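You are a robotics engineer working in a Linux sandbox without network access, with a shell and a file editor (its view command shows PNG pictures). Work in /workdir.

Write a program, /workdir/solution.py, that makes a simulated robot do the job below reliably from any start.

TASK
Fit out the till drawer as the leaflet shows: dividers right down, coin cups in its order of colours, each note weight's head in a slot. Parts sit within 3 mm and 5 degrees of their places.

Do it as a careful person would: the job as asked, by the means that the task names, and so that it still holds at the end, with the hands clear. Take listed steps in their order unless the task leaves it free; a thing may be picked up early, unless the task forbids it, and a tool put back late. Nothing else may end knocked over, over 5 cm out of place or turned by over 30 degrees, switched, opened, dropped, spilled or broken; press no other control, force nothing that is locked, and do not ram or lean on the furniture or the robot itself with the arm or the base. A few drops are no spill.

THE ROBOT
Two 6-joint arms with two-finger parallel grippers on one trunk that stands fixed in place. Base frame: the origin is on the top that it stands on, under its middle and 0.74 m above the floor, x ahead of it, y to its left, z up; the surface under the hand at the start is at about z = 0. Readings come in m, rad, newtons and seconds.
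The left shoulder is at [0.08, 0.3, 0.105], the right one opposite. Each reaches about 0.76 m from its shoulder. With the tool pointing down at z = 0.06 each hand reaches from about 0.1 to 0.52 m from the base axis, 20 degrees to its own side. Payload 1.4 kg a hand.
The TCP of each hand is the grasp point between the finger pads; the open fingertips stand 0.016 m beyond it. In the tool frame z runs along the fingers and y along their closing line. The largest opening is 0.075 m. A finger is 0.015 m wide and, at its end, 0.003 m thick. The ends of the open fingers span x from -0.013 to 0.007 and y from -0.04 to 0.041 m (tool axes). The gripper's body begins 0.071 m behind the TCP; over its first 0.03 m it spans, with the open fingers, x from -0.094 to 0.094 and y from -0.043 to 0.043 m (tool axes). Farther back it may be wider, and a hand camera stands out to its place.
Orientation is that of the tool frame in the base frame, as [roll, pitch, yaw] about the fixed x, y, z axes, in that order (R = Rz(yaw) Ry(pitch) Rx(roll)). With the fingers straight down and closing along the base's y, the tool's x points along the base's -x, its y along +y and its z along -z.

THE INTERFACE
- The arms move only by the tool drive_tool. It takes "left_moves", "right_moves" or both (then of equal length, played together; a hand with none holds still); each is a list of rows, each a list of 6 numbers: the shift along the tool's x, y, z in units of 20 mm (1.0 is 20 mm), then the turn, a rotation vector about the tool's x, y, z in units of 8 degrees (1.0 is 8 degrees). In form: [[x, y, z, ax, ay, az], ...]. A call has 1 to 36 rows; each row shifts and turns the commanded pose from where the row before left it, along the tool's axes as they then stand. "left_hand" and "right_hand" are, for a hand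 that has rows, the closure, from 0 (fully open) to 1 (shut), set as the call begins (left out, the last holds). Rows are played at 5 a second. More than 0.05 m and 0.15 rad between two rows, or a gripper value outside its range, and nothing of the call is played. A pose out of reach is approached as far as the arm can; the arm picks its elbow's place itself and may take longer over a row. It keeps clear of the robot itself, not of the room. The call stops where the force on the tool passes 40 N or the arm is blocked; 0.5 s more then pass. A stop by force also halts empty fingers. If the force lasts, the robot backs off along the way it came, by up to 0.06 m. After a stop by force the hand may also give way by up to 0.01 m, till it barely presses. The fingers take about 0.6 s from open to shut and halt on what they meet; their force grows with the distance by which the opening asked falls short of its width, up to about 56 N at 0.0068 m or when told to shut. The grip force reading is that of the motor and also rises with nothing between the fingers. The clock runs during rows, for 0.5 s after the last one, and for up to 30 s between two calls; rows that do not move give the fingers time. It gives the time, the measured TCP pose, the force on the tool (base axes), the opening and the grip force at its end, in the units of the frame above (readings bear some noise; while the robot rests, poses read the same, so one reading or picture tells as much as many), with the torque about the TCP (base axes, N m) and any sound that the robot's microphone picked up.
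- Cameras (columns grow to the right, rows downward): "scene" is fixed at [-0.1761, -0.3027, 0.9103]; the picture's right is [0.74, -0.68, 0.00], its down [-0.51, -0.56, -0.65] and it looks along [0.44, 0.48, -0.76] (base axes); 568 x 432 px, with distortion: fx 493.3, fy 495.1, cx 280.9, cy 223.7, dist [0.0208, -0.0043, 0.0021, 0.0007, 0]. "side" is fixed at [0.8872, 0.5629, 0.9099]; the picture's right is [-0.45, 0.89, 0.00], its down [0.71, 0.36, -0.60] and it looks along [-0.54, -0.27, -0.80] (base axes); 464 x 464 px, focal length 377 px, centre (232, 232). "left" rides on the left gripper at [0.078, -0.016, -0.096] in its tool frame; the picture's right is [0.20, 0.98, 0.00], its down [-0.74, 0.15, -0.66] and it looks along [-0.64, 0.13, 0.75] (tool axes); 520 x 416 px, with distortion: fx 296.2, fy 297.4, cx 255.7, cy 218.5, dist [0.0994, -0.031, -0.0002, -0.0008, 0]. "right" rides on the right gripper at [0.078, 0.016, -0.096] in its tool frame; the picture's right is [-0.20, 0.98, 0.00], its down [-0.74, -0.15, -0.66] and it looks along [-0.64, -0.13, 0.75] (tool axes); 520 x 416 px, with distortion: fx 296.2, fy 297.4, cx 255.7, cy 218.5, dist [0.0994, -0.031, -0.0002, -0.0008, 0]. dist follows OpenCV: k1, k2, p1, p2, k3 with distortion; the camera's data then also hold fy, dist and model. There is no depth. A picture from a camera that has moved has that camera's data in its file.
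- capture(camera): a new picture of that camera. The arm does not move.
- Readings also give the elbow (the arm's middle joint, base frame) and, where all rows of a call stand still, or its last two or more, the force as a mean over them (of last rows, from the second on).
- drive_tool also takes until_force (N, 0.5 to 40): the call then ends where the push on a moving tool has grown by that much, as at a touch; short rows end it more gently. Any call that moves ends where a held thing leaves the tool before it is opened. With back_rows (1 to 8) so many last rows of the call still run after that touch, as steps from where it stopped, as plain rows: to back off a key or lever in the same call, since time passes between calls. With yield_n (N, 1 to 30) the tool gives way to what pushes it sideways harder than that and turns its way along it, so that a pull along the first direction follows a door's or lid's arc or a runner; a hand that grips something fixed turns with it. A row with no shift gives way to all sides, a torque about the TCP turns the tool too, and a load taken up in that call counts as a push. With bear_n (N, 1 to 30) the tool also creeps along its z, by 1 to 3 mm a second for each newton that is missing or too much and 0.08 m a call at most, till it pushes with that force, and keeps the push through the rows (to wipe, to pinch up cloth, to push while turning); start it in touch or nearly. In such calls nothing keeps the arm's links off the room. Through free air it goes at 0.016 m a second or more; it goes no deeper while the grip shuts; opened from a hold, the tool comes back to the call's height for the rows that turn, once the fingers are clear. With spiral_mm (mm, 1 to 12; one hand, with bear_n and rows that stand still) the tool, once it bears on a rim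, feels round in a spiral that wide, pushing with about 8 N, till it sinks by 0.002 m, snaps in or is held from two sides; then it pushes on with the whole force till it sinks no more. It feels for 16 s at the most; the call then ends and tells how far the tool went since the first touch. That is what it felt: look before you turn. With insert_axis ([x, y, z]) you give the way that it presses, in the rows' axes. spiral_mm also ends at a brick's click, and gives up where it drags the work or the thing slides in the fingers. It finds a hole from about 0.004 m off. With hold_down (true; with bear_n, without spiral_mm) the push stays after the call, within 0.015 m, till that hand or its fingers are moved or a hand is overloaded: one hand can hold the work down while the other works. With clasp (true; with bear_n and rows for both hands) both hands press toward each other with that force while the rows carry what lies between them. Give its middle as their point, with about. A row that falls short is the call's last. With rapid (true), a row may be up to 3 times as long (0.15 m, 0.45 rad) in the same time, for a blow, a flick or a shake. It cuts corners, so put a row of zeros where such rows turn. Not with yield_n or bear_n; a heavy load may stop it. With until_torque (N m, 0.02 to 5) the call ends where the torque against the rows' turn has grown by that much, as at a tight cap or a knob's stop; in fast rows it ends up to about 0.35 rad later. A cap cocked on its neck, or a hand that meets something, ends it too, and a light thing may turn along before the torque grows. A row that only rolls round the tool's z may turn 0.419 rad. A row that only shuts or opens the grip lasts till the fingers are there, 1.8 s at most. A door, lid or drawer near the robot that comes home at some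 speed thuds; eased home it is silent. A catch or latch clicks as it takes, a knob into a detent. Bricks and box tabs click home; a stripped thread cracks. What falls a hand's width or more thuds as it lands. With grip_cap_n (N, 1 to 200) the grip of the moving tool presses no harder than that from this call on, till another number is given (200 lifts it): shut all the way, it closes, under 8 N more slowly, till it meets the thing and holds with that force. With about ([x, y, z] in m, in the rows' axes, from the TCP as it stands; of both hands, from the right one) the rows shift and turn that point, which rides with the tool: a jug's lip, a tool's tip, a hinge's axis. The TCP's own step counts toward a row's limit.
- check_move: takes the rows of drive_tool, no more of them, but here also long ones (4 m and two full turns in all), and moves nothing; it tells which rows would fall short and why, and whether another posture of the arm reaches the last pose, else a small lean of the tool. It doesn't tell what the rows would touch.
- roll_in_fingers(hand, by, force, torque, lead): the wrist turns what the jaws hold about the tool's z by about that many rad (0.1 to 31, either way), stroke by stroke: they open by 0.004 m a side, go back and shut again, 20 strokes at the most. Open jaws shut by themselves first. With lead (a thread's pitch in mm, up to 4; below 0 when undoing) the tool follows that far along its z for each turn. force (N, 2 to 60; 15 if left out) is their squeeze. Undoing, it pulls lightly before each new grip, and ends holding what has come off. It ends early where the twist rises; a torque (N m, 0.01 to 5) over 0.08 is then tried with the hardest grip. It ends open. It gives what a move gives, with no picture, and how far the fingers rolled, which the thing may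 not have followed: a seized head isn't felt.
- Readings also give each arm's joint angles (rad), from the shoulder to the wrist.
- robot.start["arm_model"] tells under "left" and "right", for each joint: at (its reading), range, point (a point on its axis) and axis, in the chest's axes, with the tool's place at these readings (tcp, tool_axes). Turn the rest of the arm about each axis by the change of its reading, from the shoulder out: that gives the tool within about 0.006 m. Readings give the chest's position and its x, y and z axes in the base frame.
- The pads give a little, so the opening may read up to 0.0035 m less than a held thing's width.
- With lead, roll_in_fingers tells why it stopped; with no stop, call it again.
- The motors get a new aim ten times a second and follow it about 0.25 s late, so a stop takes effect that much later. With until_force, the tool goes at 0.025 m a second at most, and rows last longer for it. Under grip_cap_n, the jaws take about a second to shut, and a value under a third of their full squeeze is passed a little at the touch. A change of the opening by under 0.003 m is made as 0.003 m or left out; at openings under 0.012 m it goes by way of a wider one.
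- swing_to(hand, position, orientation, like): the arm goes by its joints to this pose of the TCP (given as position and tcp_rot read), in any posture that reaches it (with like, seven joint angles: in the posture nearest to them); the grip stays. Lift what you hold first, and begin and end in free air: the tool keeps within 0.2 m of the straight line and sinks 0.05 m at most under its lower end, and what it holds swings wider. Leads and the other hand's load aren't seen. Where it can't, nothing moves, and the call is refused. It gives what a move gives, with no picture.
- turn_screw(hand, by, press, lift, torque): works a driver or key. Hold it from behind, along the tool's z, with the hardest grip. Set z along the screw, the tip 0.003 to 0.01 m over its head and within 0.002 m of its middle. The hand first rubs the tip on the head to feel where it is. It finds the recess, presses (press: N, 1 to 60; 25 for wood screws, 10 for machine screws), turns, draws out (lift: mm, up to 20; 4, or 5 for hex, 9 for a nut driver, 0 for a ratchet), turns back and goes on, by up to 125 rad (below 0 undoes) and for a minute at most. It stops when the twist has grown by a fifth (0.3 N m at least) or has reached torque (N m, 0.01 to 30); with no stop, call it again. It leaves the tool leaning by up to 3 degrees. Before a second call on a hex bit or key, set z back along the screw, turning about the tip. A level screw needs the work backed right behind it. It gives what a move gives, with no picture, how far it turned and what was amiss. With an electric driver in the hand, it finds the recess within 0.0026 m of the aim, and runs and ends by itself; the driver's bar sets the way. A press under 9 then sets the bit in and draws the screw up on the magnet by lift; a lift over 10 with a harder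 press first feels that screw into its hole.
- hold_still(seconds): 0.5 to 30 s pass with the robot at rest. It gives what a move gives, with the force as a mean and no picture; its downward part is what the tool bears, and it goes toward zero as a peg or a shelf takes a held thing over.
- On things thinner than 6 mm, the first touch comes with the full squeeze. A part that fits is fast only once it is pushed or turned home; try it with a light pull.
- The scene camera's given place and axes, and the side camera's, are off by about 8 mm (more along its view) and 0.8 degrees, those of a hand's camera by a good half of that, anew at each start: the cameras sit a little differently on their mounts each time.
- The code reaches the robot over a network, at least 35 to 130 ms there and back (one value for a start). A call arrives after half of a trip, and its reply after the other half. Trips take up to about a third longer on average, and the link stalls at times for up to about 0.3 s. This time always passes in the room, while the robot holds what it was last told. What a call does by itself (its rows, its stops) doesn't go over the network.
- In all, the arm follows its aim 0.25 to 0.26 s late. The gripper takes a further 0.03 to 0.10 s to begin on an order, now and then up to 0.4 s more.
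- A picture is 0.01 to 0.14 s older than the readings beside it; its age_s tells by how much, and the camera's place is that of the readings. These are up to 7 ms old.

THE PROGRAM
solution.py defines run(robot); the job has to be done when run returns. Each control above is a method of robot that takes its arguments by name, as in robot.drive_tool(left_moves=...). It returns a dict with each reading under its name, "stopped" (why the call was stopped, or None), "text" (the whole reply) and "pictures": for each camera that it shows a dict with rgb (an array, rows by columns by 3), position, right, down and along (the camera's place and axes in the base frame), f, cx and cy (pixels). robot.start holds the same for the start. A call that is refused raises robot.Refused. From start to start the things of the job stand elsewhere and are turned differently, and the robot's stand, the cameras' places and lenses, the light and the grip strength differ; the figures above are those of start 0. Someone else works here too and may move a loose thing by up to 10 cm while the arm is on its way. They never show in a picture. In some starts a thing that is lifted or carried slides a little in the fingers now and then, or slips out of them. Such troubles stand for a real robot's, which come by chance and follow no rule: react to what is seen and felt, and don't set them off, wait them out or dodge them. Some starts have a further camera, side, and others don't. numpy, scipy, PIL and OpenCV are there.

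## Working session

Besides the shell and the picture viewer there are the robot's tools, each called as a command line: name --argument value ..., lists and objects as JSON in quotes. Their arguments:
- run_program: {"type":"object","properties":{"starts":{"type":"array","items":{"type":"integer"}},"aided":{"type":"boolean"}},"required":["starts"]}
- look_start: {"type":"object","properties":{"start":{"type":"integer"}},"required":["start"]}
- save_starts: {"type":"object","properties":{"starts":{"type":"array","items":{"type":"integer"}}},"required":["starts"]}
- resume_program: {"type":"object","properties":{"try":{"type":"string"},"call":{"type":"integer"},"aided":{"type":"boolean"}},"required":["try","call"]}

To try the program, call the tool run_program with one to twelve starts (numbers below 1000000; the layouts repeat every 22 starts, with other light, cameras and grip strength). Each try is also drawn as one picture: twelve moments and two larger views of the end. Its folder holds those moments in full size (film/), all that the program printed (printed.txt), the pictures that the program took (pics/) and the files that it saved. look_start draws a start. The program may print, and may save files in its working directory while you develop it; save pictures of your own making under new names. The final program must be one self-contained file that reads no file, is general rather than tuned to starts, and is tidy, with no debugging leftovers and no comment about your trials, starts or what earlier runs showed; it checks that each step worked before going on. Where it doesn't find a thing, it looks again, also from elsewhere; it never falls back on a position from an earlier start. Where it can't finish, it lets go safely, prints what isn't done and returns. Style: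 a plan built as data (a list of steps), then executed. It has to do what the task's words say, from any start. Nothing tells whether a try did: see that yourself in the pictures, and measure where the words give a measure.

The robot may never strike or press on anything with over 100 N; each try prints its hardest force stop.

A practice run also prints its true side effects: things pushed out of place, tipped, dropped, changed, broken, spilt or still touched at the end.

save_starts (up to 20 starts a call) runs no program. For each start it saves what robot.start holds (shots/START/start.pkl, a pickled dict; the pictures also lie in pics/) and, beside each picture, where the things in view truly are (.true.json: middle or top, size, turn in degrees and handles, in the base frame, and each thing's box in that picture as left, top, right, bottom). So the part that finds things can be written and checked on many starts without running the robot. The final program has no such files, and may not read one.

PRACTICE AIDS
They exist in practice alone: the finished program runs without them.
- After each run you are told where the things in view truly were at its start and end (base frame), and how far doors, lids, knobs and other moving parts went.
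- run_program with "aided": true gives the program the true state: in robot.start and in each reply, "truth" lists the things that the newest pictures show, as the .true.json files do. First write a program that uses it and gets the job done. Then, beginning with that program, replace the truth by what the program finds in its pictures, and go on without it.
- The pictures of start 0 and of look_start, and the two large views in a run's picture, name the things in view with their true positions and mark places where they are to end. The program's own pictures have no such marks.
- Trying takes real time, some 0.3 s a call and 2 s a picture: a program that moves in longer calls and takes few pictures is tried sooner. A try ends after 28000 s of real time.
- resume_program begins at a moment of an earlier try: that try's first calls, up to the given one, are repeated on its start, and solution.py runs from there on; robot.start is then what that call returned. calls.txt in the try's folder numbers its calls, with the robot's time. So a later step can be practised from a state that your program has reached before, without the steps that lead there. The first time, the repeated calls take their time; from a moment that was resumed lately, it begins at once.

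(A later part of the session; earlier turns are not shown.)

```bash
cd /workdir; cat src/g_vision.py
```

```text
# ---------------------------------------------------------------- fitting edge models to a picture

EDGE_NOISE = 0.8                     # in pixels; generous, since neighbouring samples err alike
Outline = namedtuple("Outline", "points pixels normals inward share")
Fit = namedtuple("Fit", "pose information score length share weakest", defaults=(np.zeros((6, 6)), 0, 0, 0, 0))


def sample(image, pixels):
    pixels = np.asarray(pixels, np.float32)
    if pixels.size == 0:
        return np.zeros(pixels.shape[:-1] + image.shape[2:], np.float32)
    table = pixels.reshape(len(pixels), -1, 2)
    values = cv2.remap(image, table, None, cv2.INTER_LINEAR, borderMode=cv2.BORDER_CONSTANT)
    return values.reshape(pixels.shape[:-1] + image.shape[2:])


class View:
    """A picture, with its lens and with what is worked out from its colours."""

    def __init__(self, picture, camera):
        self.camera = camera
        self.image = cv2.GaussianBlur(picture["rgb"].astype(np.float32) / 255, (0, 0), 0.6)
        self.size = np.array(self.image.shape[1::-1])
        self.focal = np.array([picture["f"], picture.get("fy", picture["f"])])
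        self.centre = np.array([picture["cx"], picture["cy"]]) - 0.5
        self.lens = np.array(picture.get("dist", np.zeros(5)), float)
        soft = cv2.GaussianBlur(self.image, (0, 0), 0.7)
        level = 8 * (0.15 + soft.mean(2, keepdims=True))
        across, down = cv2.Sobel(soft, -1, 1, 0) / level, cv2.Sobel(soft, -1, 0, 1) / level
        grain = np.dstack([(across ** 2 - down ** 2).sum(2), (2 * across * down).sum(2)])
        self.grain = grain / (np.linalg.norm(grain, axis=2, keepdims=True) + 0.04 ** 2)
        logs = np.log(self.image + 0.03)
        self.tints = np.dstack([logs[..., 0] - logs[..., 1], logs[..., 2] - logs[..., 1], logs.mean(2)])
        self.cache = {}

    def project(self, points):
        """Pixels of points that are given in the camera's frame."""
        flat = np.clip(points[..., :2] / np.maximum(points[..., 2:], 1e-3), -2, 2)
        x, y = flat[..., 0], flat[..., 1]
        k1, k2, p1, p2, k3 = self.lens
        r2 = np.minimum(x * x + y * y, 2.0)
        gain = 1 + r2 * (k1 + r2 * (k2 + r2 * k3))
        return self.centre + self.focal * np.stack([x * gain + 2 * p1 * x * y + p2 * (r2 + 2 * x * x),
                                                    y * gain + 2 * p2 * x * y + p1 * (r2 + 2 * y * y)], -1)

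    def inside(self, pixels):
        return ((pixels > 3) & (pixels < self.size - 4)).all(-1)

    def slopes(self, at, points):
        """The pixels of a body's points, and how they move with a small shift and turn of the body."""
        seen = carry(at, points)
        pixels = self.project(seen)
        shift = (self.project(seen[:, None] + 1e-5 * at[:3, :3].T) - pixels[:, None]).swapaxes(1, 2) / 1e-5
        return pixels, np.concatenate([shift, np.cross(points[:, None], shift)], 2)

    def paint(self, names):
        """How well each pixel matches one of these paints, from 0 to 1.  The tints must be balanced."""
        if names not in self.cache:
            matches = []
            for paint in (PAINTS[name] for name in names.split()):
                hue, level, line = self.tints[..., :2], self.tints[..., 2], np.array(paint.line, np.float32)
                width = paint.width + 0.006 / (self.image.mean(2) + 0.03)
                outside = np.maximum(np.maximum(paint.levels[0] - level, level - paint.levels[1]), 0) / 0.25
                for start, way in zip(line, np.diff(line, axis=0)):
                    off = hue - start - np.clip((hue - start) @ way / (way @ way), 0, 1)[..., None] * way
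                    matches.append(1 / (1 + ((off[..., 0] ** 2 + off[..., 1] ** 2) / width ** 2 + outside ** 2) ** 2))
            if "brass" in names or "white" in names:
                matches.append(np.clip((self.image[..., :2].min(2) - 0.9) * 20, 0, 1))
            self.cache[names] = np.max(matches, 0).astype(np.float32)
        return self.cache[names]

    def field(self, paint, blur):
        """The direction of the edges beside this paint, and the paint itself, blurred."""
        if (paint, blur) not in self.cache:
            near = 0.3 + 0.7 * cv2.dilate(self.paint(paint), np.ones((5, 5)))
            self.cache[paint, blur] = cv2.GaussianBlur(
                np.dstack([self.grain * near[..., None] * (0.6 + 0.55 * blur), self.paint(paint)]), (0, 0), blur)
        return self.cache[paint, blur]


def outline(view, shape, at, hidden):
    """The edge samples that the picture should show, some three pixels apart."""
    eye = inverse(at)[:3, 3]
    edges = shape.edges(eye)
    seen = carry(at, edges.points)
    pixels = view.project(seen)
    ways = view.project(seen + (edges.ways * edges.length[:, None]) @ at[:3, :3].T) - pixels
    chosen = np.flatnonzero((np.arange(len(seen)) * 0.618) % 1 < np.linalg.norm(ways, axis=1) / 3)
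    chosen = chosen[~shape.hides(eye, edges.points[chosen])]
    possible = max(len(chosen), 1)
    chosen = chosen[view.inside(pixels[chosen]) & (seen[chosen, 2] > 0.03)]
    chosen = chosen[~hidden(seen[chosen])]
    normals = unit(ways[chosen]) @ [[0, 1], [-1, 0]]
    over = view.project(seen[chosen, None] + MM * edges.faces[chosen] @ at[:3, :3].T) - pixels[chosen, None]
    inward = np.sign((over * normals[:, None]).sum(2)).sum(1) / 2
    return Outline(edges.points[chosen], pixels[chosen], normals, inward, len(chosen) / possible)


def edge_candidates(view, paint, lines, reach):
    """Along each sample's normal: the offsets of the steps in colour, and how much each looks the part."""
    steps = np.arange(-reach - 2, reach + 2.1, 0.5)
    across = lines.pixels[:, None] + steps[:, None] * lines.normals[:, None]
    along = lines.normals[:, None] @ [[0, 1.2], [-1.2, 0]]
    colours = sum(sample(view.image, across + k * along) for k in (-1, 0, 1)) / 3
    level = 0.15 + (colours[:, 4:] + colours[:, :-4]).mean(2) / 2
    change = np.linalg.norm(colours[:, 4:] - colours[:, :-4], axis=2)
    before, here, after = change[:, 1:-3], change[:, 2:-2], change[:, 3:-1]
    peak = (here > before) & (here >= after)
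    offsets = steps[4:-4] + 0.25 * peak * (before - after) / np.minimum(before - 2 * here + after, -1e-9)
    strength = peak * np.clip((here / level[:, 2:-2] - 0.03) / 0.15, 0, 1)
    painted = sample(view.paint(paint), across)
    behind, ahead, inward = painted[:, :-8], painted[:, 8:], lines.inward[:, None]
    own, other = np.where(inward > 0, ahead, behind), np.where(inward > 0, behind, ahead)
    fitting = np.where(inward == 0, np.maximum(own, other) * (0.6 + 0.4 * np.minimum(own, other)), own * (1 - 0.3 * other))
    return offsets, strength * (0.15 + 0.85 * fitting)


def rough_fits(view, paint, guess, lines, root, random):
    """Anneals a swarm of poses, drawn around the guess, on blurred edges.  Gives its best ones."""
    some = random.permutation(len(lines.points))[:160]
    pixels, slopes = view.slopes(guess, lines.points[some])
    slopes = slopes @ root
    x, y = lines.normals[some].T
    wanted = np.stack([x * x - y * y, 2 * x * y, np.full(len(x), 0.3)], 1) / len(x)
    metric = np.einsum("nij,nik->jk", slopes, slopes) / len(x)
    swarm, step = random.normal(0, 1.2, (700, 6)), np.sqrt(np.trace(metric))
    while True:
        blur = 2.0 ** np.clip(np.round(np.log2(0.35 * step)), 0, 3)
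        places = pixels + (swarm @ slopes.reshape(-1, 6).T).reshape(len(swarm), -1, 2)
        scores = sample(view.field(paint, blur), places).reshape(len(swarm), -1) @ wanted.ravel()
        best = swarm[np.argsort(0.006 * (swarm ** 2).sum(1) - scores)[:50]]
        step *= 0.7
        if step < 0.8:
            break
        jitter = np.linalg.cholesky(np.linalg.inv(np.eye(6) * 3 + 8 * metric / step ** 2))
        swarm = np.vstack([best, np.repeat(best, 10, 0) + random.normal(0, 1, (500, 6)) @ jitter.T])
    distinct = []
    for member in best:
        if all((member - other) @ metric @ (member - other) > 5 for other in distinct):
            distinct.append(member)
    return [guess @ from_twist(root @ member) for member in distinct[:3]]


def refine(view, part, at, guess, prior, hidden):
    """Draws the pose onto the nearest edges, held back by the prior's information about the guess.

    Blur makes a thing look a little thinner or fatter than it is, which is fitted as a seventh value.
    """
    for turn, reach in enumerate((4, 3, 2, 2)):
        if turn % 2 == 0:
            lines = outline(view, part.shape, at, hidden)
        if len(lines.points) < 8:
            return Fit(at)
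        lines = lines._replace(pixels=view.project(carry(at, lines.points)))
        offsets, worth = edge_candidates(view, part.paint, lines, reach)
        chosen = np.arange(len(offsets)), (worth * np.exp(-2 * (offsets / reach) ** 2)).argmax(1)
        offsets, worth = offsets[chosen], worth[chosen]
        rows = np.c_[np.einsum("ni,nij->nj", lines.normals, view.slopes(at, lines.points)[1]), lines.inward]
        held_back, step = np.pad(prior, (0, 1)), np.zeros(7)
        pull_back = held_back @ np.r_[to_twist(inverse(guess) @ at), 0]
        for width in (0.6 * reach, 0.4 * reach, 0.3 * reach):
            weights = worth / (1 + ((offsets - rows @ step) / width) ** 2) ** 2 / EDGE_NOISE ** 2
            information = rows.T @ (rows * weights[:, None]) + np.diag([0] * 6 + [1 / 0.2 ** 2])
            step = np.linalg.solve(information + held_back, rows.T @ (weights * offsets) - pull_back)
        at = at @ from_twist(step[:6])
    information = information[:6, :6] - np.outer(information[6, :6], information[6, :6]) / information[6, 6]
    matched = worth * np.exp(-0.5 * ((offsets - rows @ step) / 0.8) ** 2)
    facing = (lines.normals @ turns(2, np.arange(12) * np.pi / 12)[:, :2, 0].T) ** 6
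    weakest = (matched @ facing / (facing.sum(0) + 2)).min()
    return Fit(at, information, matched.mean(), 3 * len(worth), lines.share, weakest)


def fit(view, part, guess, spread, hidden, random):
    """The part's best pose in the camera's frame, near the guess, whose errors have this spread."""
    lines = outline(view, part.shape, guess, hidden)
    if len(lines.points) < 8:
        return Fit(guess)
    root = np.linalg.cholesky(spread + 1e-12 * np.eye(6))
    prior = np.linalg.inv(root @ root.T)
    doubt = np.sqrt(((view.slopes(guess, lines.points)[1] @ root) ** 2).sum((1, 2)).mean())
    starts = [guess] + (rough_fits(view, part.paint, guess, lines, root, random) if doubt > 1.2 else [])

    def merit(found):
        astray = to_twist(inverse(guess) @ found.pose)
        return found.score * min(1, found.length / (2.4 * len(lines.points))) - 0.004 * astray @ prior @ astray

    return max((refine(view, part, at, guess, prior, hidden) for at in starts), key=merit)


# ---------------------------------------------------------------- searching a picture for a thing

Template = namedtuple("Template", "points ways marks rest")


def template(members, random):
    """What is seen from most sides of a group of (shape, pose, paint): edges, and spots of each paint."""
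    eyes = np.vstack([[0, 0, 2], turns(2, np.arange(8) * np.pi / 4) @ [1, 0, 1.6]])

    def exposed(points):
        hidden = [np.any([shape.hides(carry(inverse(at), eye), carry(inverse(at), points))
                          for shape, at, _ in members], 0) for eye in eyes]
        return random.permutation(np.flatnonzero(np.sum(hidden, 0) <= 3))

    edges = [(shape.edges(carry(inverse(at), eyes[0])), at) for shape, at, _ in members]
    points = np.vstack([carry(at, some.points) for some, at in edges])
    ways = np.vstack([some.ways @ at[:3, :3].T for some, at in edges])
    chosen, marks = exposed(points)[:130], {}
    for shape, at, paint in members:
        for name, boxes in zip(paint.split(), shape.patches):
            sizes = np.diff(boxes)[..., 0]
            areas = (sizes.prod(1, keepdims=True) / sizes).ravel()
            box, axis = np.divmod(random.choice(len(areas), 300, p=areas / areas.sum()), 3)
            shares = random.uniform(0.1, 0.9, (300, 3))
            shares[np.arange(300), axis] = random.integers(0, 2, 300)
            marks.setdefault(name, []).extend(carry(at, boxes[box, :, 0] + shares * sizes[box]))
    marks = {name: np.array(spots)[exposed(np.array(spots))[:40]] for name, spots in marks.items()}
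    return Template(points[chosen], ways[chosen], marks, members[0][1])


def seeds(view, pattern, unexplained, around, random):
    """Rays through pixels that have the template's paint, spread evenly over the patches that they show."""
    camera = view.camera.pose
    rows, columns = np.nonzero(cv2.erode(view.paint(" ".join(pattern.marks)) * unexplained, np.ones((2, 2))) > 0.5)
    if len(rows) < 30:
        return None
    flat = cv2.undistortPoints((np.c_[columns, rows] - view.centre)[:, None] / view.focal, np.eye(3), view.lens)
    rays = np.c_[flat[:, 0], np.ones(len(flat))] @ camera[:3, :3].T
    ground = camera[:3, 3] + rays * ((pattern.points[:, 2].mean() - camera[2, 3]) / np.minimum(rays[:, 2:], -1e-3))
    wanted = (ground[:, 0] > -0.1) & (ground[:, 0] < 0.85) & (np.abs(ground[:, 1]) < 0.85)
    if around is not None:
        wanted &= np.linalg.norm((ground - around)[:, :2], axis=1) < 0.16 + np.abs(pattern.points).max()
    if wanted.sum() < 30:
        return None
    crowd = np.unique(np.floor(ground[wanted, :2] / 0.015), axis=0, return_inverse=True)[1].ravel()
    chances = 1 / np.sqrt(np.bincount(crowd)[crowd])
    return random.choice(rays[wanted], 5000, p=chances / chances.sum())


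def rotations(places):
    """Of places, which are rows of x, y and z and the turns about these axes."""
    return turns(2, places[:, 5]) @ turns(1, places[:, 4]) @ turns(0, places[:, 3])


def likeness(view, pattern, places, blur):
    """How well the template's edges and paints match the picture at each of these places."""
    back = inverse(view.camera.pose)
    turned = (back[:3, :3] @ rotations(places)).swapaxes(1, 2).astype(np.float32)
    origins = carry(back, places[:, :3])[:, None].astype(np.float32)
    seen, ways = pattern.points @ turned + origins, pattern.ways @ turned
    x, y = np.moveaxis(unit(ways[..., :2] * seen[..., 2:] - seen[..., :2] * ways[..., 2:]), -1, 0)
    grain = sample(view.field(" ".join(pattern.marks), blur), view.project(seen))
    painted = [sample(view.field(name, blur), view.project(spots @ turned + origins))[..., 2].mean(1)
               for name, spots in pattern.marks.items()]
    return (grain[..., 0] * (y * y - x * x) - grain[..., 1] * 2 * x * y).mean(1) + 0.4 * np.mean(painted, 0)


def propose(view, pattern, unexplained, random, around=None, count=6):
    """The likeliest places of a template: flat on the table or, around a point, also raised and tilted."""
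    eye, loose = view.camera.pose[:3, 3], around is not None
    rays = seeds(view, pattern, unexplained, around, random)
    if rays is None:
        return []
    levers = np.sqrt(pattern.points.var(0).sum() - pattern.points.var(0))
    size = np.linalg.norm(pattern.points[:, :2], axis=1).mean()
    places = np.zeros((len(rays), 6))
    places[:, 3:5] = loose * random.normal(0, np.minimum(0.01 / levers[:2], 0.3), (len(rays), 2))
    places[:, 5] = random.uniform(-np.pi, np.pi, len(rays))
    spots = (rotations(places) @ random.choice(np.vstack(list(pattern.marks.values())), len(rays))[..., None])[..., 0]
    heights = spots[:, 2:] + loose * RIM * random.uniform(0, 1, (len(rays), 1)) ** 2
    places[:, :3] = eye + rays * (heights - eye[2]) / rays[:, 2:] - spots
    pixel = np.median(np.linalg.norm(places[:, :3] - eye, axis=1)) / view.focal[0]

    def distinct(places, values, most):
        kept = []
        for place in places[np.argsort(-values)[:800]]:
            if len(kept) < most and all(np.hypot(*(place - other)[:2]) > 0.3 * size
                                        or abs(wrap(place[5] - other[5])) > 0.5 for other in kept):
                kept.append(place)
        return np.array(kept)

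    blur = 2.0 ** np.clip(np.round(np.log2(size / pixel / 12)), 1, 3)
    places = distinct(places, in_batches(lambda some: likeness(view, pattern, some, blur), places, 800), 4 * count)
    step = 0.15 * size
    while step > 0.6 * pixel:
        blur = max(min(blur, 2.0 ** np.round(np.log2(0.6 * step / pixel))), 2.0 if size > 0.08 else 1.0)
        jitter = random.normal(0, step, (len(places), 80 if loose else 40, 6)) * [1, 1, 0, loose, loose, 1] / [1, 1, 1, *levers]
        jitter[..., :3] += loose * random.normal(0, step, (*jitter.shape[:2], 1)) * unit(places[:, None, :3] - eye)
        jitter[:, 0] = 0
        tried = places[:, None] + jitter
        values = likeness(view, pattern, tried.reshape(-1, 6), blur).reshape(len(places), -1)
        places, step = tried[np.arange(len(places)), values.argmax(1)], (0.75 if loose else 0.65) * step
    values = likeness(view, pattern, places, blur)
    places = distinct(places[values > 0.25], values[values > 0.25], count).reshape(-1, 6)
    return [pose_of(rotation, place[:3]) for rotation, place in zip(rotations(places), places)]
```

```bash
cd /workdir; cat src/h_eyes.py src/j_scout.py
```

```text
# ---------------------------------------------------------------- looking at things

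TABLE_TINT = (-0.07, 0.1, -0.65)
VAGUE = 14 * MM
SURE, LIKELY, FAINT = 0.6, 0.48, 0.3                     # qualities of a find
Find = namedtuple("Find", "quality pose spread pattern", defaults=(None, None, None))


def is_good(found):
    return found.score > 0.4 and found.length > 70 and found.share > 0.3 or found.score > 0.65 and found.length > 300


class Eyes:
    """Takes pictures and brings the room's beliefs into line with them."""

    def __init__(self, robot, room):
        self.robot, self.room = robot, room
        self.cameras = {hand: arm.camera for hand, arm in room.arms.items()}
        for name, picture in robot.start["pictures"].items():
            if name not in HANDS:
                self.cameras[name] = Frame(room.estimate)
                self.cameras[name].put(camera_pose(picture), sigmas_of([10, 10, 20], 1.0))
        self.table_tints = {name: [] for name in self.cameras}

    def take(self, name):
        return self.develop(name, self.robot.capture(camera=name)["pictures"][name])

    def develop(self, name, picture):
        """Makes a view of a picture, balancing its colours on the table, the bluest large thing in sight."""
        view = View(picture, self.cameras[name])
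        points = carry(inverse(view.camera.pose), self.room.random.uniform([0.05, -0.45, 0], [0.55, 0.45, 0], (800, 3)))
        points = points[view.inside(view.project(points)) & (points[:, 2] > 0.05)]
        self.table_tints[name] += list(sample(view.tints, view.project(points[~self.hider(view, None)(points)])))
        tints = np.array(self.table_tints[name] or [TABLE_TINT])
        blueness = tints[:, 1] - tints[:, 0]
        view.tints -= np.median(tints[np.abs(blueness - np.percentile(blueness, 80, method="nearest")) < 0.06], 0)
        return view

    def hider(self, view, part):
        """A test of whether the robot or another thing hides points, given in the camera's frame."""
        back = inverse(view.camera.pose)
        bodies = [self.room.body(arm, load=False) for arm in self.room.arms.values()]
        middles, radii = carry(back, np.vstack([body[0] for body in bodies])), np.tile(BALL_RADII, 2)
        keep = np.linalg.norm(middles, axis=1) > 0.055
        others = [(other.shape, inverse(back @ other.pose)) for other in self.room.parts
                  if other.known and other is not part]

        def hidden(points):
            eye = np.zeros(3)
            out = behind_balls(eye, points, middles[keep], radii[keep] + MM)
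            for shape, into in others:
                middle = carry(inverse(into), shape.middle)
                near = ~out & behind_balls(eye, 10 * points, middle[None], np.array([shape.radius]))
                near |= ~out & (np.linalg.norm(middle) < shape.radius)
                if near.any():
                    out[near] = shape.hides(into[:3, 3], np.maximum(carry(into, points[near]), (-1, -1, shape.floor)))
            return out
        return hidden

    def believe(self, view, part, found):
        """Takes a fit into the filter, less what the guess had added to it."""
        jacobian = part.jacobian(view.camera)
        step = to_twist(inverse(part.seen_from(view.camera)) @ found.pose)
        pull = found.information @ step + np.linalg.solve(part.spread(view.camera) + 1e-12 * np.eye(6), step)
        floor = np.diag(sigmas_of(0.15, 0.15 * MM / part.shape.radius / DEG) ** 2)
        soften = np.linalg.inv(np.eye(6) + found.information @ floor)
        self.room.estimate.absorb(jacobian, soften @ found.information, soften @ pull)

    def measure(self, view, part):
        return fit(view, part, part.seen_from(view.camera), part.spread(view.camera),
                   self.hider(view, part), self.room.random)

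    def track(self, view, parts=None):
        """Measures these things, or else all known ones, each carrier before what it carries.  Gives the fits.

        Where it is only vaguely known how a thing stands to the camera, a like one could be taken for it.
        So, unless it was asked for, it then has to be in plain view and may not be one of a carrier's row.
        """
        fits = {}
        for part in sorted(parts or self.room.parts, key=lambda part: part.parent is not None):
            if part.known:
                found = self.measure(view, part)
                vague = parts is None and np.trace(part.spread(view.camera)[:2, :2]) > VAGUE ** 2
                if vague and (part.parent is not None or found.score < 0.6 or found.share < 0.45):
                    found = Fit(found.pose)
                if is_good(found):
                    self.believe(view, part, found)
                fits[part] = found
        return fits

    def watch(self, arms, parts):
        """Measures things with these hands' cameras, trying also whether they have shifted.  Gives those seen."""
        estimate, views, trials = self.room.estimate, [self.take(arm.hand) for arm in arms], []
        before = estimate.save()
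        for share, handicap in ((0, 0), (1, 0.12), (2.5, 0.2)):
            estimate.restore(before)
            for part in parts:
                part.jog(share)
            for arm in arms:
                arm.tool.strain(2 * share)
            fits = [pair for view in views for pair in self.track(view, parts).items()]
            merit = sum(found.score * min(1, found.length / 250) for _, found in fits) - handicap
            trials.append((merit, {part for part, found in fits if is_good(found)}, estimate.save()))
            if all(found.score > 0.6 or found.length < 70 for _, found in fits):
                break
        _, seen, best = max(trials, key=lambda trial: trial[0])
        estimate.restore(best)
        return seen

    def rate(self, view, part, pattern):
        """Fits a thing that has just been put somewhere, and what it carries, to the view.  Tells how well it fits."""
        fits = []
        for member in self.room.family(part):
            fits.append(self.measure(view, member))
            if fits[-1].length > 70 and fits[-1].score > 0.25:
                self.believe(view, member, fits[-1])
        lengths = [found.length for found in fits]
        if sum(lengths) < 100 or np.mean([found.share for found in fits]) < 0.6 or not self.room.has_space_for(part):
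            return 0
        score, weakest = np.average([(found.score, found.weakest) for found in fits], 0, lengths)
        at, hidden, painted = part.seen_from(view.camera), self.hider(view, part), []
        for paint, spots in pattern.marks.items():
            spots = carry(inverse(pattern.rest), spots)
            seen = carry(at, spots[~part.shape.hides(inverse(at)[:3, 3], spots)])
            pixels = view.project(seen[view.inside(view.project(seen)) & ~hidden(seen)])
            painted.append((sample(view.paint(paint), pixels).sum() + 0.5) / (len(pixels) + 1))
        return np.cbrt(score * weakest * min(painted))

    def unexplained(self, view, parts):
        """Marks the pixels that show neither the robot nor one of these things."""
        mask = np.ones(view.image.shape[:2], np.float32)
        back = inverse(view.camera.pose)
        for part in parts:
            if part.known:
                for box in part.shape.boxes:
                    corners = carry(back @ part.pose, list(itertools.product(*box)))
                    if corners[:, 2].min() > 0.02:
                        cv2.fillConvexPoly(mask, cv2.convexHull(view.project(corners).round().astype(np.int32)), 0)
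        for arm in self.room.arms.values():
            for middle, radius in zip(carry(back, self.room.body(arm, load=False)[0]), BALL_RADII):
                if middle[2] > 1.5 * radius and np.abs(middle[:2]).max() < 1.2 * middle[2]:
                    cv2.circle(mask, view.project(middle).round().astype(int), int(view.focal[0] * radius / middle[2]), 0, -1)
        return cv2.erode(mask, np.ones((5, 5)))

    def search(self, view, part, enough):
        """Seeks a thing anew on the table and takes its best place if that fits well enough.  Gives the find.

        The best place is also tried the other way round; in doubt, the thing points as it did before.
        """
        estimate, random = self.room.estimate, self.room.random
        pattern = template([(member.shape, part.rest if member is part else member.local, member.paint)
                            for member in self.room.family(part)], random)
        kept, former = estimate.save(), yaw_of(part.pose) if part.known else None
        part.forget()
        blank, best = estimate.save(), Find(0)
        for place in [*propose(view, pattern, self.unexplained(view, self.room.parts), random), None]:
            if place is None and best.quality < FAINT:
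                break
            place = flat_pose(*best.pose[:2, 3], yaw_of(best.pose) + np.pi) if place is None else place
            part.put(place, sigmas_of([300, 300, 0.3], [0.1, 0.1, 4 if part.shape.radius > 0.1 else 8]))
            reach = np.linalg.norm((place - view.camera.pose)[:3, 3])
            estimate.absorb(part.jacobian(view.camera)[:2], np.eye(2) / (0.015 * reach) ** 2, np.zeros(2))
            part.shift(part.rest)
            quality = self.rate(view, part, pattern) * (0.9 if former and np.cos(yaw_of(place) - former) < 0 else 1)
            if quality > best.quality:
                best = Find(quality, part.pose)
                kept = estimate.save() if quality >= enough else kept
            estimate.restore(blank)
        estimate.restore(kept)
        return best

    def guess_fallen(self, view, part, around):
        """Rough guesses at how a thing may lie around a point, on the table or on other things."""
        random, guesses = self.room.random, []
        unexplained = self.unexplained(view, [other for other in self.room.parts if other.paint == part.paint])
        for rest in RESTS[part.shape]:
            pattern = template([(part.shape, rest, part.paint)], random)
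            for place in propose(view, pattern, unexplained, random, around, count=4):
                ray = unit(carry(inverse(place @ rest), view.camera.pose[:3, 3]))
                spread = np.diag(np.r_[np.full(3, 3 * MM), np.minimum(6 * MM / part.shape.levers, 0.2)] ** 2)
                spread[:3, :3] += np.outer(ray, ray) * (18 * MM) ** 2
                guesses.append(Find(0, place @ rest, spread, pattern))
        return guesses

    def try_guess(self, view, part, guess, keep=False):
        """Fits a guess at a missing thing to the view.  Gives the find."""
        estimate = self.room.estimate
        blank = estimate.save()
        part.put(guess.pose, sigmas_of(2, 1))
        estimate.spread[part.slots, part.slots] += guess.spread
        found = Find(self.rate(view, part, guess.pattern), part.pose, part.spread(view.camera), guess.pattern)
        if not keep:
            estimate.restore(blank)
        return found

    def is_turned(self, view, part, turn):
        """Whether the edges that a half turn of a thing, with what it carries, would change speak for that turn."""
        sides = []
        for _ in range(2):
            sides.append([(member.paint, outline(view, member.shape, member.seen_from(view.camera), self.hider(view, member)))
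                          for member in self.room.family(part)])
            part.shift(turn)
        support = [0, 0]
        for side, (own, other) in enumerate((sides, sides[::-1])):
            others = np.vstack([lines.pixels for _, lines in other])
            for paint, lines in own:
                if min(len(lines.pixels), len(others)) >= 8:
                    apart = np.linalg.norm(lines.pixels[:, None] - others, axis=-1).min(1) > 2.5
                    offsets, worth = edge_candidates(view, paint, lines, 2)
                    support[side] += ((worth * np.exp(-0.5 * offsets ** 2)).max(1) - 0.3)[apart].sum()
        return support[1] > max(support[0], 0) + 1.5

    def turn_right(self, view, part):
        """Puts right a thing that was taken the wrong way round, or a lying divider taken the wrong way up."""
        lies = part.shape in (LONG, SHORT) and part.pose[2, 2] < 0.4
        pivot = pose((0, 0, part.shape.middle[2]))
        for axis in np.eye(3)[0 if lies else 2:]:
            turn = pivot @ pose(turn=np.pi * axis) @ inverse(pivot)
            if self.is_turned(view, part, turn):
                part.shift(turn)
                for member in self.room.family(part):
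                    member.jog(1)
                self.track(view, self.room.family(part))


# ---------------------------------------------------------------- finding the things

class Scout:
    """Moves the hand cameras about to find things and to check on them."""

    def __init__(self, room, eyes):
        self.room, self.eyes = room, eyes
        self.hints = []

    def missing(self):
        return [part for part in self.room.parts if not part.known and not isinstance(part.parent, Part)]

    def scan(self, name, enough):
        """Takes a picture and seeks all missing things in it.  Doubtful finds are kept as hints."""
        view = self.eyes.take(name)
        self.eyes.track(view)
        failed = set()
        for part in self.missing():
            if part.name not in failed:
                found = self.eyes.search(view, part, enough)
                if not part.known:
                    failed.add(part.name)
                    if found.quality > FAINT:
                        self.hints.append((found, part.name))

    def sweep(self):
        """Swings each hand camera over its side of the table, then asks the fixed cameras."""
        for arm in self.room.arms.values():
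            self.room.park(arm)
        for arm in self.room.arms.values():
            for bearing in BEARINGS:
                self.room.travel(arm, raised(bearing))
                self.scan(arm.hand, SURE)
            self.room.park(arm)
        for name in self.eyes.cameras:
            if name not in HANDS:
                self.scan(name, SURE + 0.06)

    def follow_hints(self):
        hints, self.hints = sorted(self.hints, key=lambda hint: -hint[0].quality)[:12], []
        for found, name in hints:
            part = next((part for part in self.missing() if part.name == name), None)
            if part is not None:
                part.put(found.pose, sigmas_of([15, 15, 1], [0.3, 0.3, 8]))
                if not self.room.has_space_for(part) or not self.inspect(part, anew=True):
                    part.forget()

    def comb(self, wanted):
        """Looks over the table patch by patch, from close by, till the wanted things are found."""
        for x, y in itertools.product((0.6, 0.4, 0.2), (0, 0.25, -0.25, 0.5, -0.5)):
            if all(part.known for part in wanted):
                return
            patch = np.array(list(itertools.product((x - 0.1, x + 0.1), (y - 0.12, y + 0.12), (0, 0.1))))
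            for arm in itertools.islice(self.views_of(patch, (0.3, 0.55)), 1):
                self.scan(arm.hand, SURE)
            self.follow_hints()

    def find(self, wanted):
        """Makes sure that it is known where these things are."""
        for seek in (self.sweep, lambda: self.comb(wanted)) * 2:
            if not all(part.known for part in wanted):
                seek()
                self.follow_hints()
                self.room.surveyed = self.room.leaflet.known
        for part in wanted:
            if not part.known:
                raise Hopeless(f"the {part.name} was not found")

    def views_of(self, points, distances, subject=None):
        """Brings a free hand's camera to one good view of the points after another, each from elsewhere."""
        arms, eyes = sorted(self.room.arms.values(), key=lambda arm: np.linalg.norm(arm.chain.base - points.mean(0))), []
        for arm in (arm for arm in arms if arm.held is None):
            self.room.park(self.room.other(arm))
            for posture in self.room.vantages(arm, points, distances, subject):
                eye = carry(arm.chain.tool(posture), arm.camera.local[:3, 3])
                if all(np.linalg.norm(eye - other) > 0.4 * distances[0] for other in eyes):
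                    eyes.append(eye)
                    try:
                        self.room.travel(arm, posture, 0)
                    except Trouble:
                        continue
                    yield arm

    def inspect(self, part, anew=False):
        """Looks at a thing from close by and seeks it there if it is not in its place.  Tells whether it is seen."""
        distances = (0.27, 0.55) if part.shape.radius > 0.1 else (0.19, 0.4)
        for arm in itertools.islice(self.views_of(carry(part.pose, part.shape.corners), distances, part), 2):
            view = self.eyes.take(arm.hand)
            if is_good(self.eyes.track(view)[part]) and not anew or self.eyes.search(view, part, LIKELY).quality >= LIKELY:
                self.eyes.turn_right(view, part)
                return True
        return False

    def seek_fallen(self, part):
        """Seeks a thing around where it was, lying in any way, till two views agree.  Tells whether they did."""
        around, reach, finds = part.middle * [1, 1, 0], 0.7 * part.shape.radius + 0.05, []
        patch = around + list(itertools.product((-reach, reach), (-reach, reach), (0.01, 0.05)))
        part.forget()
        for arm in itertools.islice(self.views_of(np.vstack([patch, (patch + around) / 2]), (0.25, 0.55)), 7):
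            view = self.eyes.take(arm.hand)
            self.eyes.track(view)
            again = [self.eyes.try_guess(view, part, find) for find in finds]
            fresh = [self.eyes.try_guess(view, part, guess) for guess in self.eyes.guess_fallen(view, part, around)]
            best = max(again + fresh, key=lambda find: find.quality, default=Find(0))
            agreed = [(np.sqrt(old.quality * new.quality), old) for old, new in zip(finds, again)
                      if new.quality > max(best.quality - 0.08, FAINT)]
            quality, guess = max(agreed, key=lambda pair: pair[0], default=(0, None))
            if quality >= LIKELY:
                self.eyes.try_guess(view, part, guess, keep=True)
                self.eyes.turn_right(view, part)
                return True
            finds = sorted(again + fresh, key=lambda find: -find.quality)[:8] if best.quality > FAINT else finds
        return False

    def locate(self, part):
        """Makes sure of where a thing is: by a close look or, failing that, by a new search."""
        if not (part.known and not part.fallen and self.inspect(part)):
            part.fallen = part.known and part.shape in RESTS and self.seek_fallen(part)
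            if not part.fallen:
                part.forget()
                self.find([part])
                self.inspect(part)
        for member in self.room.family(part):
            member.inspected, member.doubted = True, False

    def read_leaflet(self):
        """The colours of the cups in the leaflet's plan, from left to right."""
        leaflet = self.room.leaflet
        spots = np.array(PLAN_CUPS)[:, None] + [(x * MM, 0, z * MM) for x in (-8, -5, 5, 8) for z in (-5, 0, 5)]
        matches = np.zeros((4, 4))
        for arm in self.views_of(carry(leaflet.pose, leaflet.shape.boxes[1].T), (0.25, 0.5), leaflet):
            view = self.eyes.take(arm.hand)
            seen = is_good(self.eyes.track(view)[leaflet])
            pixels = view.project(carry(leaflet.seen_from(view.camera), spots))
            if seen and view.inside(pixels).all():
                matches += [sample(view.paint(colour), pixels).mean(1) for colour in CUP_COLOURS]
                ranked = sorted((matches[order, range(4)].sum(), order) for order in itertools.permutations(range(4)))
                if ranked[-1][0] > ranked[-2][0] + 0.4:
                    return [CUP_COLOURS[i] for i in ranked[-1][1]]
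        raise Trouble("the leaflet could not be read")
```

```bash
cd /workdir; cat src/k_hands.py src/l_job.py
```

```text
# ---------------------------------------------------------------- the ways into the seats

# A way has points of the thing to watch, the pose where it hovers, how far the points may be off there, and stages.
# A stage has a path, which should bring the points below a height and within a leeway, in so many tries.
# All is against the seat, in millimetres and degrees.  The soft arm lags far behind a thing that it drags,
# so a path that ends at a stop leads well beyond it.
Way = namedtuple("Way", "probes hover leeway stages")
Stage = namedtuple("Stage", "path pace below tries leeway", defaults=(1, np.inf))
OVER = (RIM - FLOOR) / MM


def spot(x=0.0, y=0.0, z=0.0, about_x=0.0, about_y=0.0):
    return pose(np.multiply((x, y, z), MM), np.multiply((about_x, about_y, 0), DEG))


def divider_way(half, side, last_stages):
    """Leaning, the divider dips one lower edge into its grooves, is drawn against their walls and set upright.

    It goes only a little way in before the next look, for one end left on the rim twists it in the fingers.
    """
    lean = -9 * side
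    touch = spot(0, -2.5 * side, OVER - 4.5, lean)
    enter = [spot(0, 18 * side, OVER - 10, lean), spot(0, 4 * side, OVER - 12), spot(z=OVER - 13)]
    return Way([(half, 0, 0), (-half, 0, 0)], lifted(touch, 9.5 * MM), (0.9, 1.5, 2.5),
               [Stage([touch, *enter], SLOW, OVER - 6), *last_stages])


def long_way(side):
    """The long divider ends well centred, for its notches must meet the short ones."""
    return divider_way(169, side, [Stage([spot(z=3)], EASY, 8, 6, (0.7, np.inf))])


def short_way(side):
    """Half way down, the short divider is drawn to and fro till its notch takes the long one."""
    return divider_way(116, side, [Stage([spot(z=26)], EASY, 32),
                                   Stage([spot(x * side, 0, 17) for x in (0, 16, -16, 0)], SLOW, 21, 4),
                                   Stage([spot(z=0)], EASY, 6, 2)])


def cup_way(side):
    """Tipped, the cup dips one corner into its pocket, is drawn into the pocket's corner and set level."""
    tip = (3.5, 3 * side)
    enter = [spot(-3 * side, 3.5, 44, *tip), spot(8 * side, -8, 44, *tip), spot(3 * side, -3, 40), spot(z=34)]
    return Way(CUP.corners[::2] / MM, spot(-3 * side, 3.5, OVER + 7, *tip), (2, 2, 3),
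               [Stage(enter, EASY, 42), Stage([spot(z=1)], EASY, 6, 2)])


WEIGHT_WAY = Way([(0, 52, 0), (0, -10, 0)], spot(z=OVER + 6), (0.9, 0.9, 3),
                 [Stage([spot(z=OVER - 12)], SLOW, OVER - 6), Stage([spot(z=OVER - 26)], EASY, OVER - 19),
                  Stage([spot(z=2)], EASY, 9, 5, (1.7, 2))])
WAYS = {LONG: [long_way(1), long_way(-1)], SHORT: [short_way(1), short_way(-1)],
        CUP: [cup_way(1), cup_way(-1)], WEIGHT: [WEIGHT_WAY]}


# ---------------------------------------------------------------- taking, fitting in and letting go

class Hands:
    """Works with one hand while the other one's camera watches."""

    def __init__(self, room, eyes, scout):
        self.room, self.eyes, self.scout = room, eyes, scout

    def pick(self, leg):
        arm, part, grip = leg.arm, leg.part, leg.grip
        self.room.park(self.room.other(arm))
        self.room.travel(arm, arm.chain.solve(lifted(part.pose @ grip.pose, RISE)), grip.opening)
        planned = part.pose
        for turn in range(4):
            seen = self.eyes.watch([arm], [part])
            if turn > 0 and not seen or not is_near(planned, part.pose, sigmas_of(15, 10)):
                part.doubted = True
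                arm.rise(RISE - HOVER)
                raise Trouble(f"the {part.name} is not where it was")
            above = lifted(part.pose @ grip.pose, HOVER)
            if turn > 0 and np.linalg.norm((above - arm.tool.pose)[:2, 3]) < 2 * MM:
                break
            arm.settle(above)
        arm.glide([lifted(arm.tool.pose, (part.pose @ grip.pose - arm.tool.pose)[2, 3])], EASY)
        arm.set_fingers(0)
        if abs(arm.opening + 1 * MM - grip.width) > 2.5 * MM:
            part.doubted = True
            self.withdraw(arm, grip.opening)
            raise Trouble(f"the fingers did not get the {part.name}")
        spin = 30 if len(part.shape.posts) else 0.3
        part.attach(arm.tool)
        part.loosen(sigmas_of([1, 6, 1], [4, 1, 5]), grip.spot)
        part.expect(inverse(grip.pose), sigmas_of([50, 0.2, 50], [0.3, 30, spin]), grip.spot)
        arm.held, part.grip = part, grip
        arm.glide([lifted(arm.tool.pose, height) for height in (20 * MM, RISE)], BRISK)

    def withdraw(self, arm, opening):
        arm.relax()
        arm.set_fingers(opening)
        arm.rise(RISE - 10 * MM)

    def let_go(self, arm, parent, floor):
        """Opens the fingers and rises.  The thing is then taken to stand on this floor of the parent."""
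        part, grip = arm.held, arm.held.grip
        part.attach(parent)
        part.loosen(sigmas_of([1, 1, 5], [3, 3, 1]))
        part.expect(flat_pose(*part.local[:2, 3], yaw_of(part.local), floor), sigmas_of([50, 50, 1], [1, 1, 30]))
        arm.held = part.grip = None
        self.withdraw(arm, min(grip.width + 14 * MM, FULL_OPENING))
        part.doubted = part not in self.eyes.watch([arm, self.room.other(arm)], [self.room.drawer, part])

    def tool_for(self, arm, place):
        return place @ inverse(arm.held.local)

    def bring(self, arm, place):
        """Carries the held thing over a place, and brings the other hand's camera to see it there."""
        watcher, part = self.room.other(arm), arm.held
        self.room.travel(arm, arm.chain.solve(self.tool_for(arm, lifted(place, RISE + 5 * MM))))
        down = arm.chain.solve(self.tool_for(arm, place))
        avoid = [np.concatenate(both) for both in zip(self.room.body(arm), self.room.body(arm, down))]
        points = carry(lifted(place, OVER * MM), part.balls(np.eye(4))[0])
        for posture in self.room.vantages(watcher, points, (0.2, 0.55), None, avoid)[::10]:
            try:
                self.room.travel(watcher, posture)
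                break
            except Trouble:
                continue

    def check(self, arm):
        """Measures the drawer and the held thing.  Gives those that were seen."""
        arm.held.jog(0.15)
        arm.tool.strain()
        self.room.drawer.jog(0.15)
        return self.eyes.watch([arm, self.room.other(arm)], [self.room.drawer, arm.held])

    def misses(self, arm, seat, way, wanted=np.eye(4)):
        """How far the held thing's points are from where they would be at the wanted pose, in millimetres."""
        place = inverse(seat) @ arm.held.seen_from(self.room.drawer)
        return carry(place - wanted, np.multiply(way.probes, MM)) / MM

    def ease(self, arm, seat, way):
        """How far the arm stays from its limits on this way; below zero if the hand would touch something."""
        places = np.array([lifted(way.hover, 18 * MM), way.hover, *way.stages[0].path, spot(z=20), spot()])
        postures = arm.chain.solve(self.tool_for(arm, self.room.drawer.pose @ seat @ places))
        margin = arm.margin(postures).min()
        if margin > 0 and self.room.clearance(arm, postures[-2:], load=False, alone=True).min() < 3 * TIGHT:
            return -1
        return margin

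    def hover(self, arm, seat, way):
        arm.take_command()
        for _ in range(5):
            arm.settle(self.tool_for(arm, self.room.drawer.pose @ seat @ way.hover))
            self.check(arm)
            if (np.abs(self.misses(arm, seat, way, way.hover)) < way.leeway).all():
                return

    def go_through(self, arm, seat, way):
        """Plays the stages.  Tells whether all of them worked."""
        for stage in way.stages:
            for _ in range(stage.tries):
                arm.glide(self.tool_for(arm, self.room.drawer.pose @ seat @ stage.path), stage.pace)
                self.check(arm)
                misses = self.misses(arm, seat, way)
                worked = misses[:, 2].max() < stage.below
                if worked and (np.abs(misses[:, :2]) < stage.leeway).all() or np.ptp(misses[:, 2]) > 12:
                    break
            if not worked:
                return False
        return True

    def insert(self, arm, seat):
        part, drawer = arm.held, self.room.drawer
        for _ in range(3):
            planned = drawer.pose
            self.bring(arm, planned @ seat)
            if drawer not in self.check(arm):
                self.scout.locate(drawer)
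            elif is_near(planned, drawer.pose, sigmas_of(15, 5)):
                break
        else:
            raise Trouble("the drawer is not seen")
        for turn in range(8):
            ways = [way for way in WAYS[part.shape] if self.ease(arm, seat, way) > 0.02]
            if not ways:
                raise Trouble(f"the {part.name} cannot be fitted with this grip")
            way = sorted(ways, key=lambda way: -self.ease(arm, seat, way))[turn % len(ways)]
            self.hover(arm, seat, way)
            if self.go_through(arm, seat, way):
                return self.let_go(arm, drawer, FLOOR)
            arm.rise((OVER + 12 - self.misses(arm, seat, way)[:, 2].min()) * MM)
            self.check(arm)
        raise Trouble(f"the {part.name} did not go in")

    def set_down(self, arm, place):
        self.bring(arm, place)
        self.check(arm)
        for height in (10 * MM, 5 * MM):
            arm.settle(self.tool_for(arm, lifted(place, height)))
            self.check(arm)
        arm.glide([lifted(arm.tool.pose, -2 * MM - arm.held.pose[2, 3])], SLOW)
        self.check(arm)
        self.let_go(arm, None, 0)

    def lower_and_leave(self, arm):
        """Lowers the held thing onto whatever is under it, and lets it go there."""
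        part = arm.held
        height = carry(part.pose, part.shape.corners)[:, 2].min()
        arm.glide([lifted(arm.tool.pose, -height)], EASY, until_force=8)
        arm.held = None
        self.withdraw(arm, part.grip.opening)


# ---------------------------------------------------------------- the job

Step = namedtuple("Step", "title places")            # places: for each thing of the step, the seats that it may take

# How far off a seated thing may seem.  Walls keep all but the long divider and the weights within a millimetre.
TOLERANCES = {LONG: sigmas_of([1.3, 3, 3], 3), SHORT: sigmas_of([3.5, 3, 3], 3),
              CUP: sigmas_of([3.5, 3.5, 3], 4), WEIGHT: sigmas_of([2.3, 3, 3], 3.5)}


def make_plan(room, colours):
    """The leaflet's steps, in its order."""
    return [Step("the long divider", {room.dividers[0]: [LONG_SEAT]}),
            Step("the short dividers", {divider: SHORT_SEATS for divider in room.dividers[1:]}),
            Step("the coin cups", {room.cups[colour]: [seat] for colour, seat in zip(colours, CUP_SEATS)}),
            Step("the note weights", {weight: WEIGHT_SEATS for weight in room.weights})]


def ways_round(part, seat):
    """The poses in which a thing fills its seat: some are the same from both ends."""
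    return [seat, seat @ HALF_TURN] if part.shape in (LONG, CUP) else [seat]


class Fitter:
    """Carries out the steps, checks each one and recovers from what goes wrong."""

    def __init__(self, robot):
        self.room = Room(robot)
        self.eyes = Eyes(robot, self.room)
        self.scout = Scout(self.room, self.eyes)
        self.hands = Hands(self.room, self.eyes, self.scout)
        self.planner = Planner(self.room)

    def sits_in(self, part, seat):
        if not part.known or part.parent is not self.room.drawer:
            return False
        tolerance = TOLERANCES[part.shape]
        return any(is_near(place, part.local, tolerance) for place in ways_round(part, seat))

    def open_places(self, step):
        """The things of the step that are not yet in place, each with the seats that are still free."""
        return {part: [seat for seat in seats if not any(self.sits_in(other, seat) for other in step.places)]
                for part, seats in step.places.items() if not any(self.sits_in(part, seat) for seat in seats)}

    def advance(self, places):
        """Makes the easiest move that brings one of these things nearer to its seat."""
        drawer = self.room.drawer
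        legs = [self.planner.next_leg(part, [drawer.pose @ place for seat in seats for place in ways_round(part, seat)])
                for part, seats in places.items()]
        if not any(legs):
            for part in places:
                part.doubted = True
            raise Trouble("no hand can make the next move")
        leg = min(filter(None, legs), key=lambda leg: leg.cost)
        if not leg.part.inspected:
            return self.scout.locate(leg.part)
        seat = inverse(drawer.pose) @ leg.place
        try:
            self.hands.pick(leg)
            if leg.final:
                self.hands.insert(leg.arm, seat)
            else:
                self.hands.set_down(leg.arm, leg.place)
        except Trouble:
            leg.part.failures += 1
            raise

    def put_away(self):
        """Sets down on the table whatever a hand still holds."""
        for arm in self.room.arms.values():
            if arm.held is not None:
                self.room.park(self.room.other(arm))
                self.hands.set_down(arm, self.planner.resting_place(arm))

    def clear_doubts(self):
        for part in self.room.parts:
            if part.doubted and part.parent is self.room.rack:
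                self.scout.locate(self.room.rack)
            if part.doubted:
                self.scout.locate(part)

    def prepare(self):
        """Finds all things and reads the leaflet.  Gives the plan."""
        self.scout.find(self.room.parts)
        plan = make_plan(self.room, self.scout.read_leaflet())
        for part in (self.room.drawer, self.room.rack):
            self.scout.locate(part)
        return plan

    def carry_out(self, step):
        for _ in range(8 * len(step.places)):
            self.put_away()
            self.clear_doubts()
            if not self.open_places(step):
                return
            self.advance(self.open_places(step))
        raise Hopeless("the things did not stay in their places")

    def finish(self):
        """Leaves both hands empty and raised, whatever has happened."""
        with contextlib.suppress(Trouble):
            self.put_away()
        for arm in self.room.arms.values():
            with contextlib.suppress(Trouble):
                if arm.held is not None:
                    self.hands.lower_and_leave(arm)
            with contextlib.suppress(Trouble):
                self.room.park(arm)


def persist(title, action, *arguments):
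    """Does something, and begins again where it goes wrong."""
    for _ in range(8):
        try:
            return action(*arguments)
        except Hopeless:
            raise
        except Trouble as trouble:
            print(f"{title}: {trouble}; trying again")
    raise Hopeless("too many tries failed")


def run(robot):
    fitter = Fitter(robot)
    left = ["all of it"]
    try:
        plan = persist("looking round", fitter.prepare)
        for index, step in enumerate(plan):
            left = [step.title for step in plan[index:]]
            persist(step.title, fitter.carry_out, step)
        print("The drawer is fitted out.")
    except Hopeless as trouble:
        print(f"Not done: {', '.join(left)} ({trouble}).")
    fitter.finish()
```

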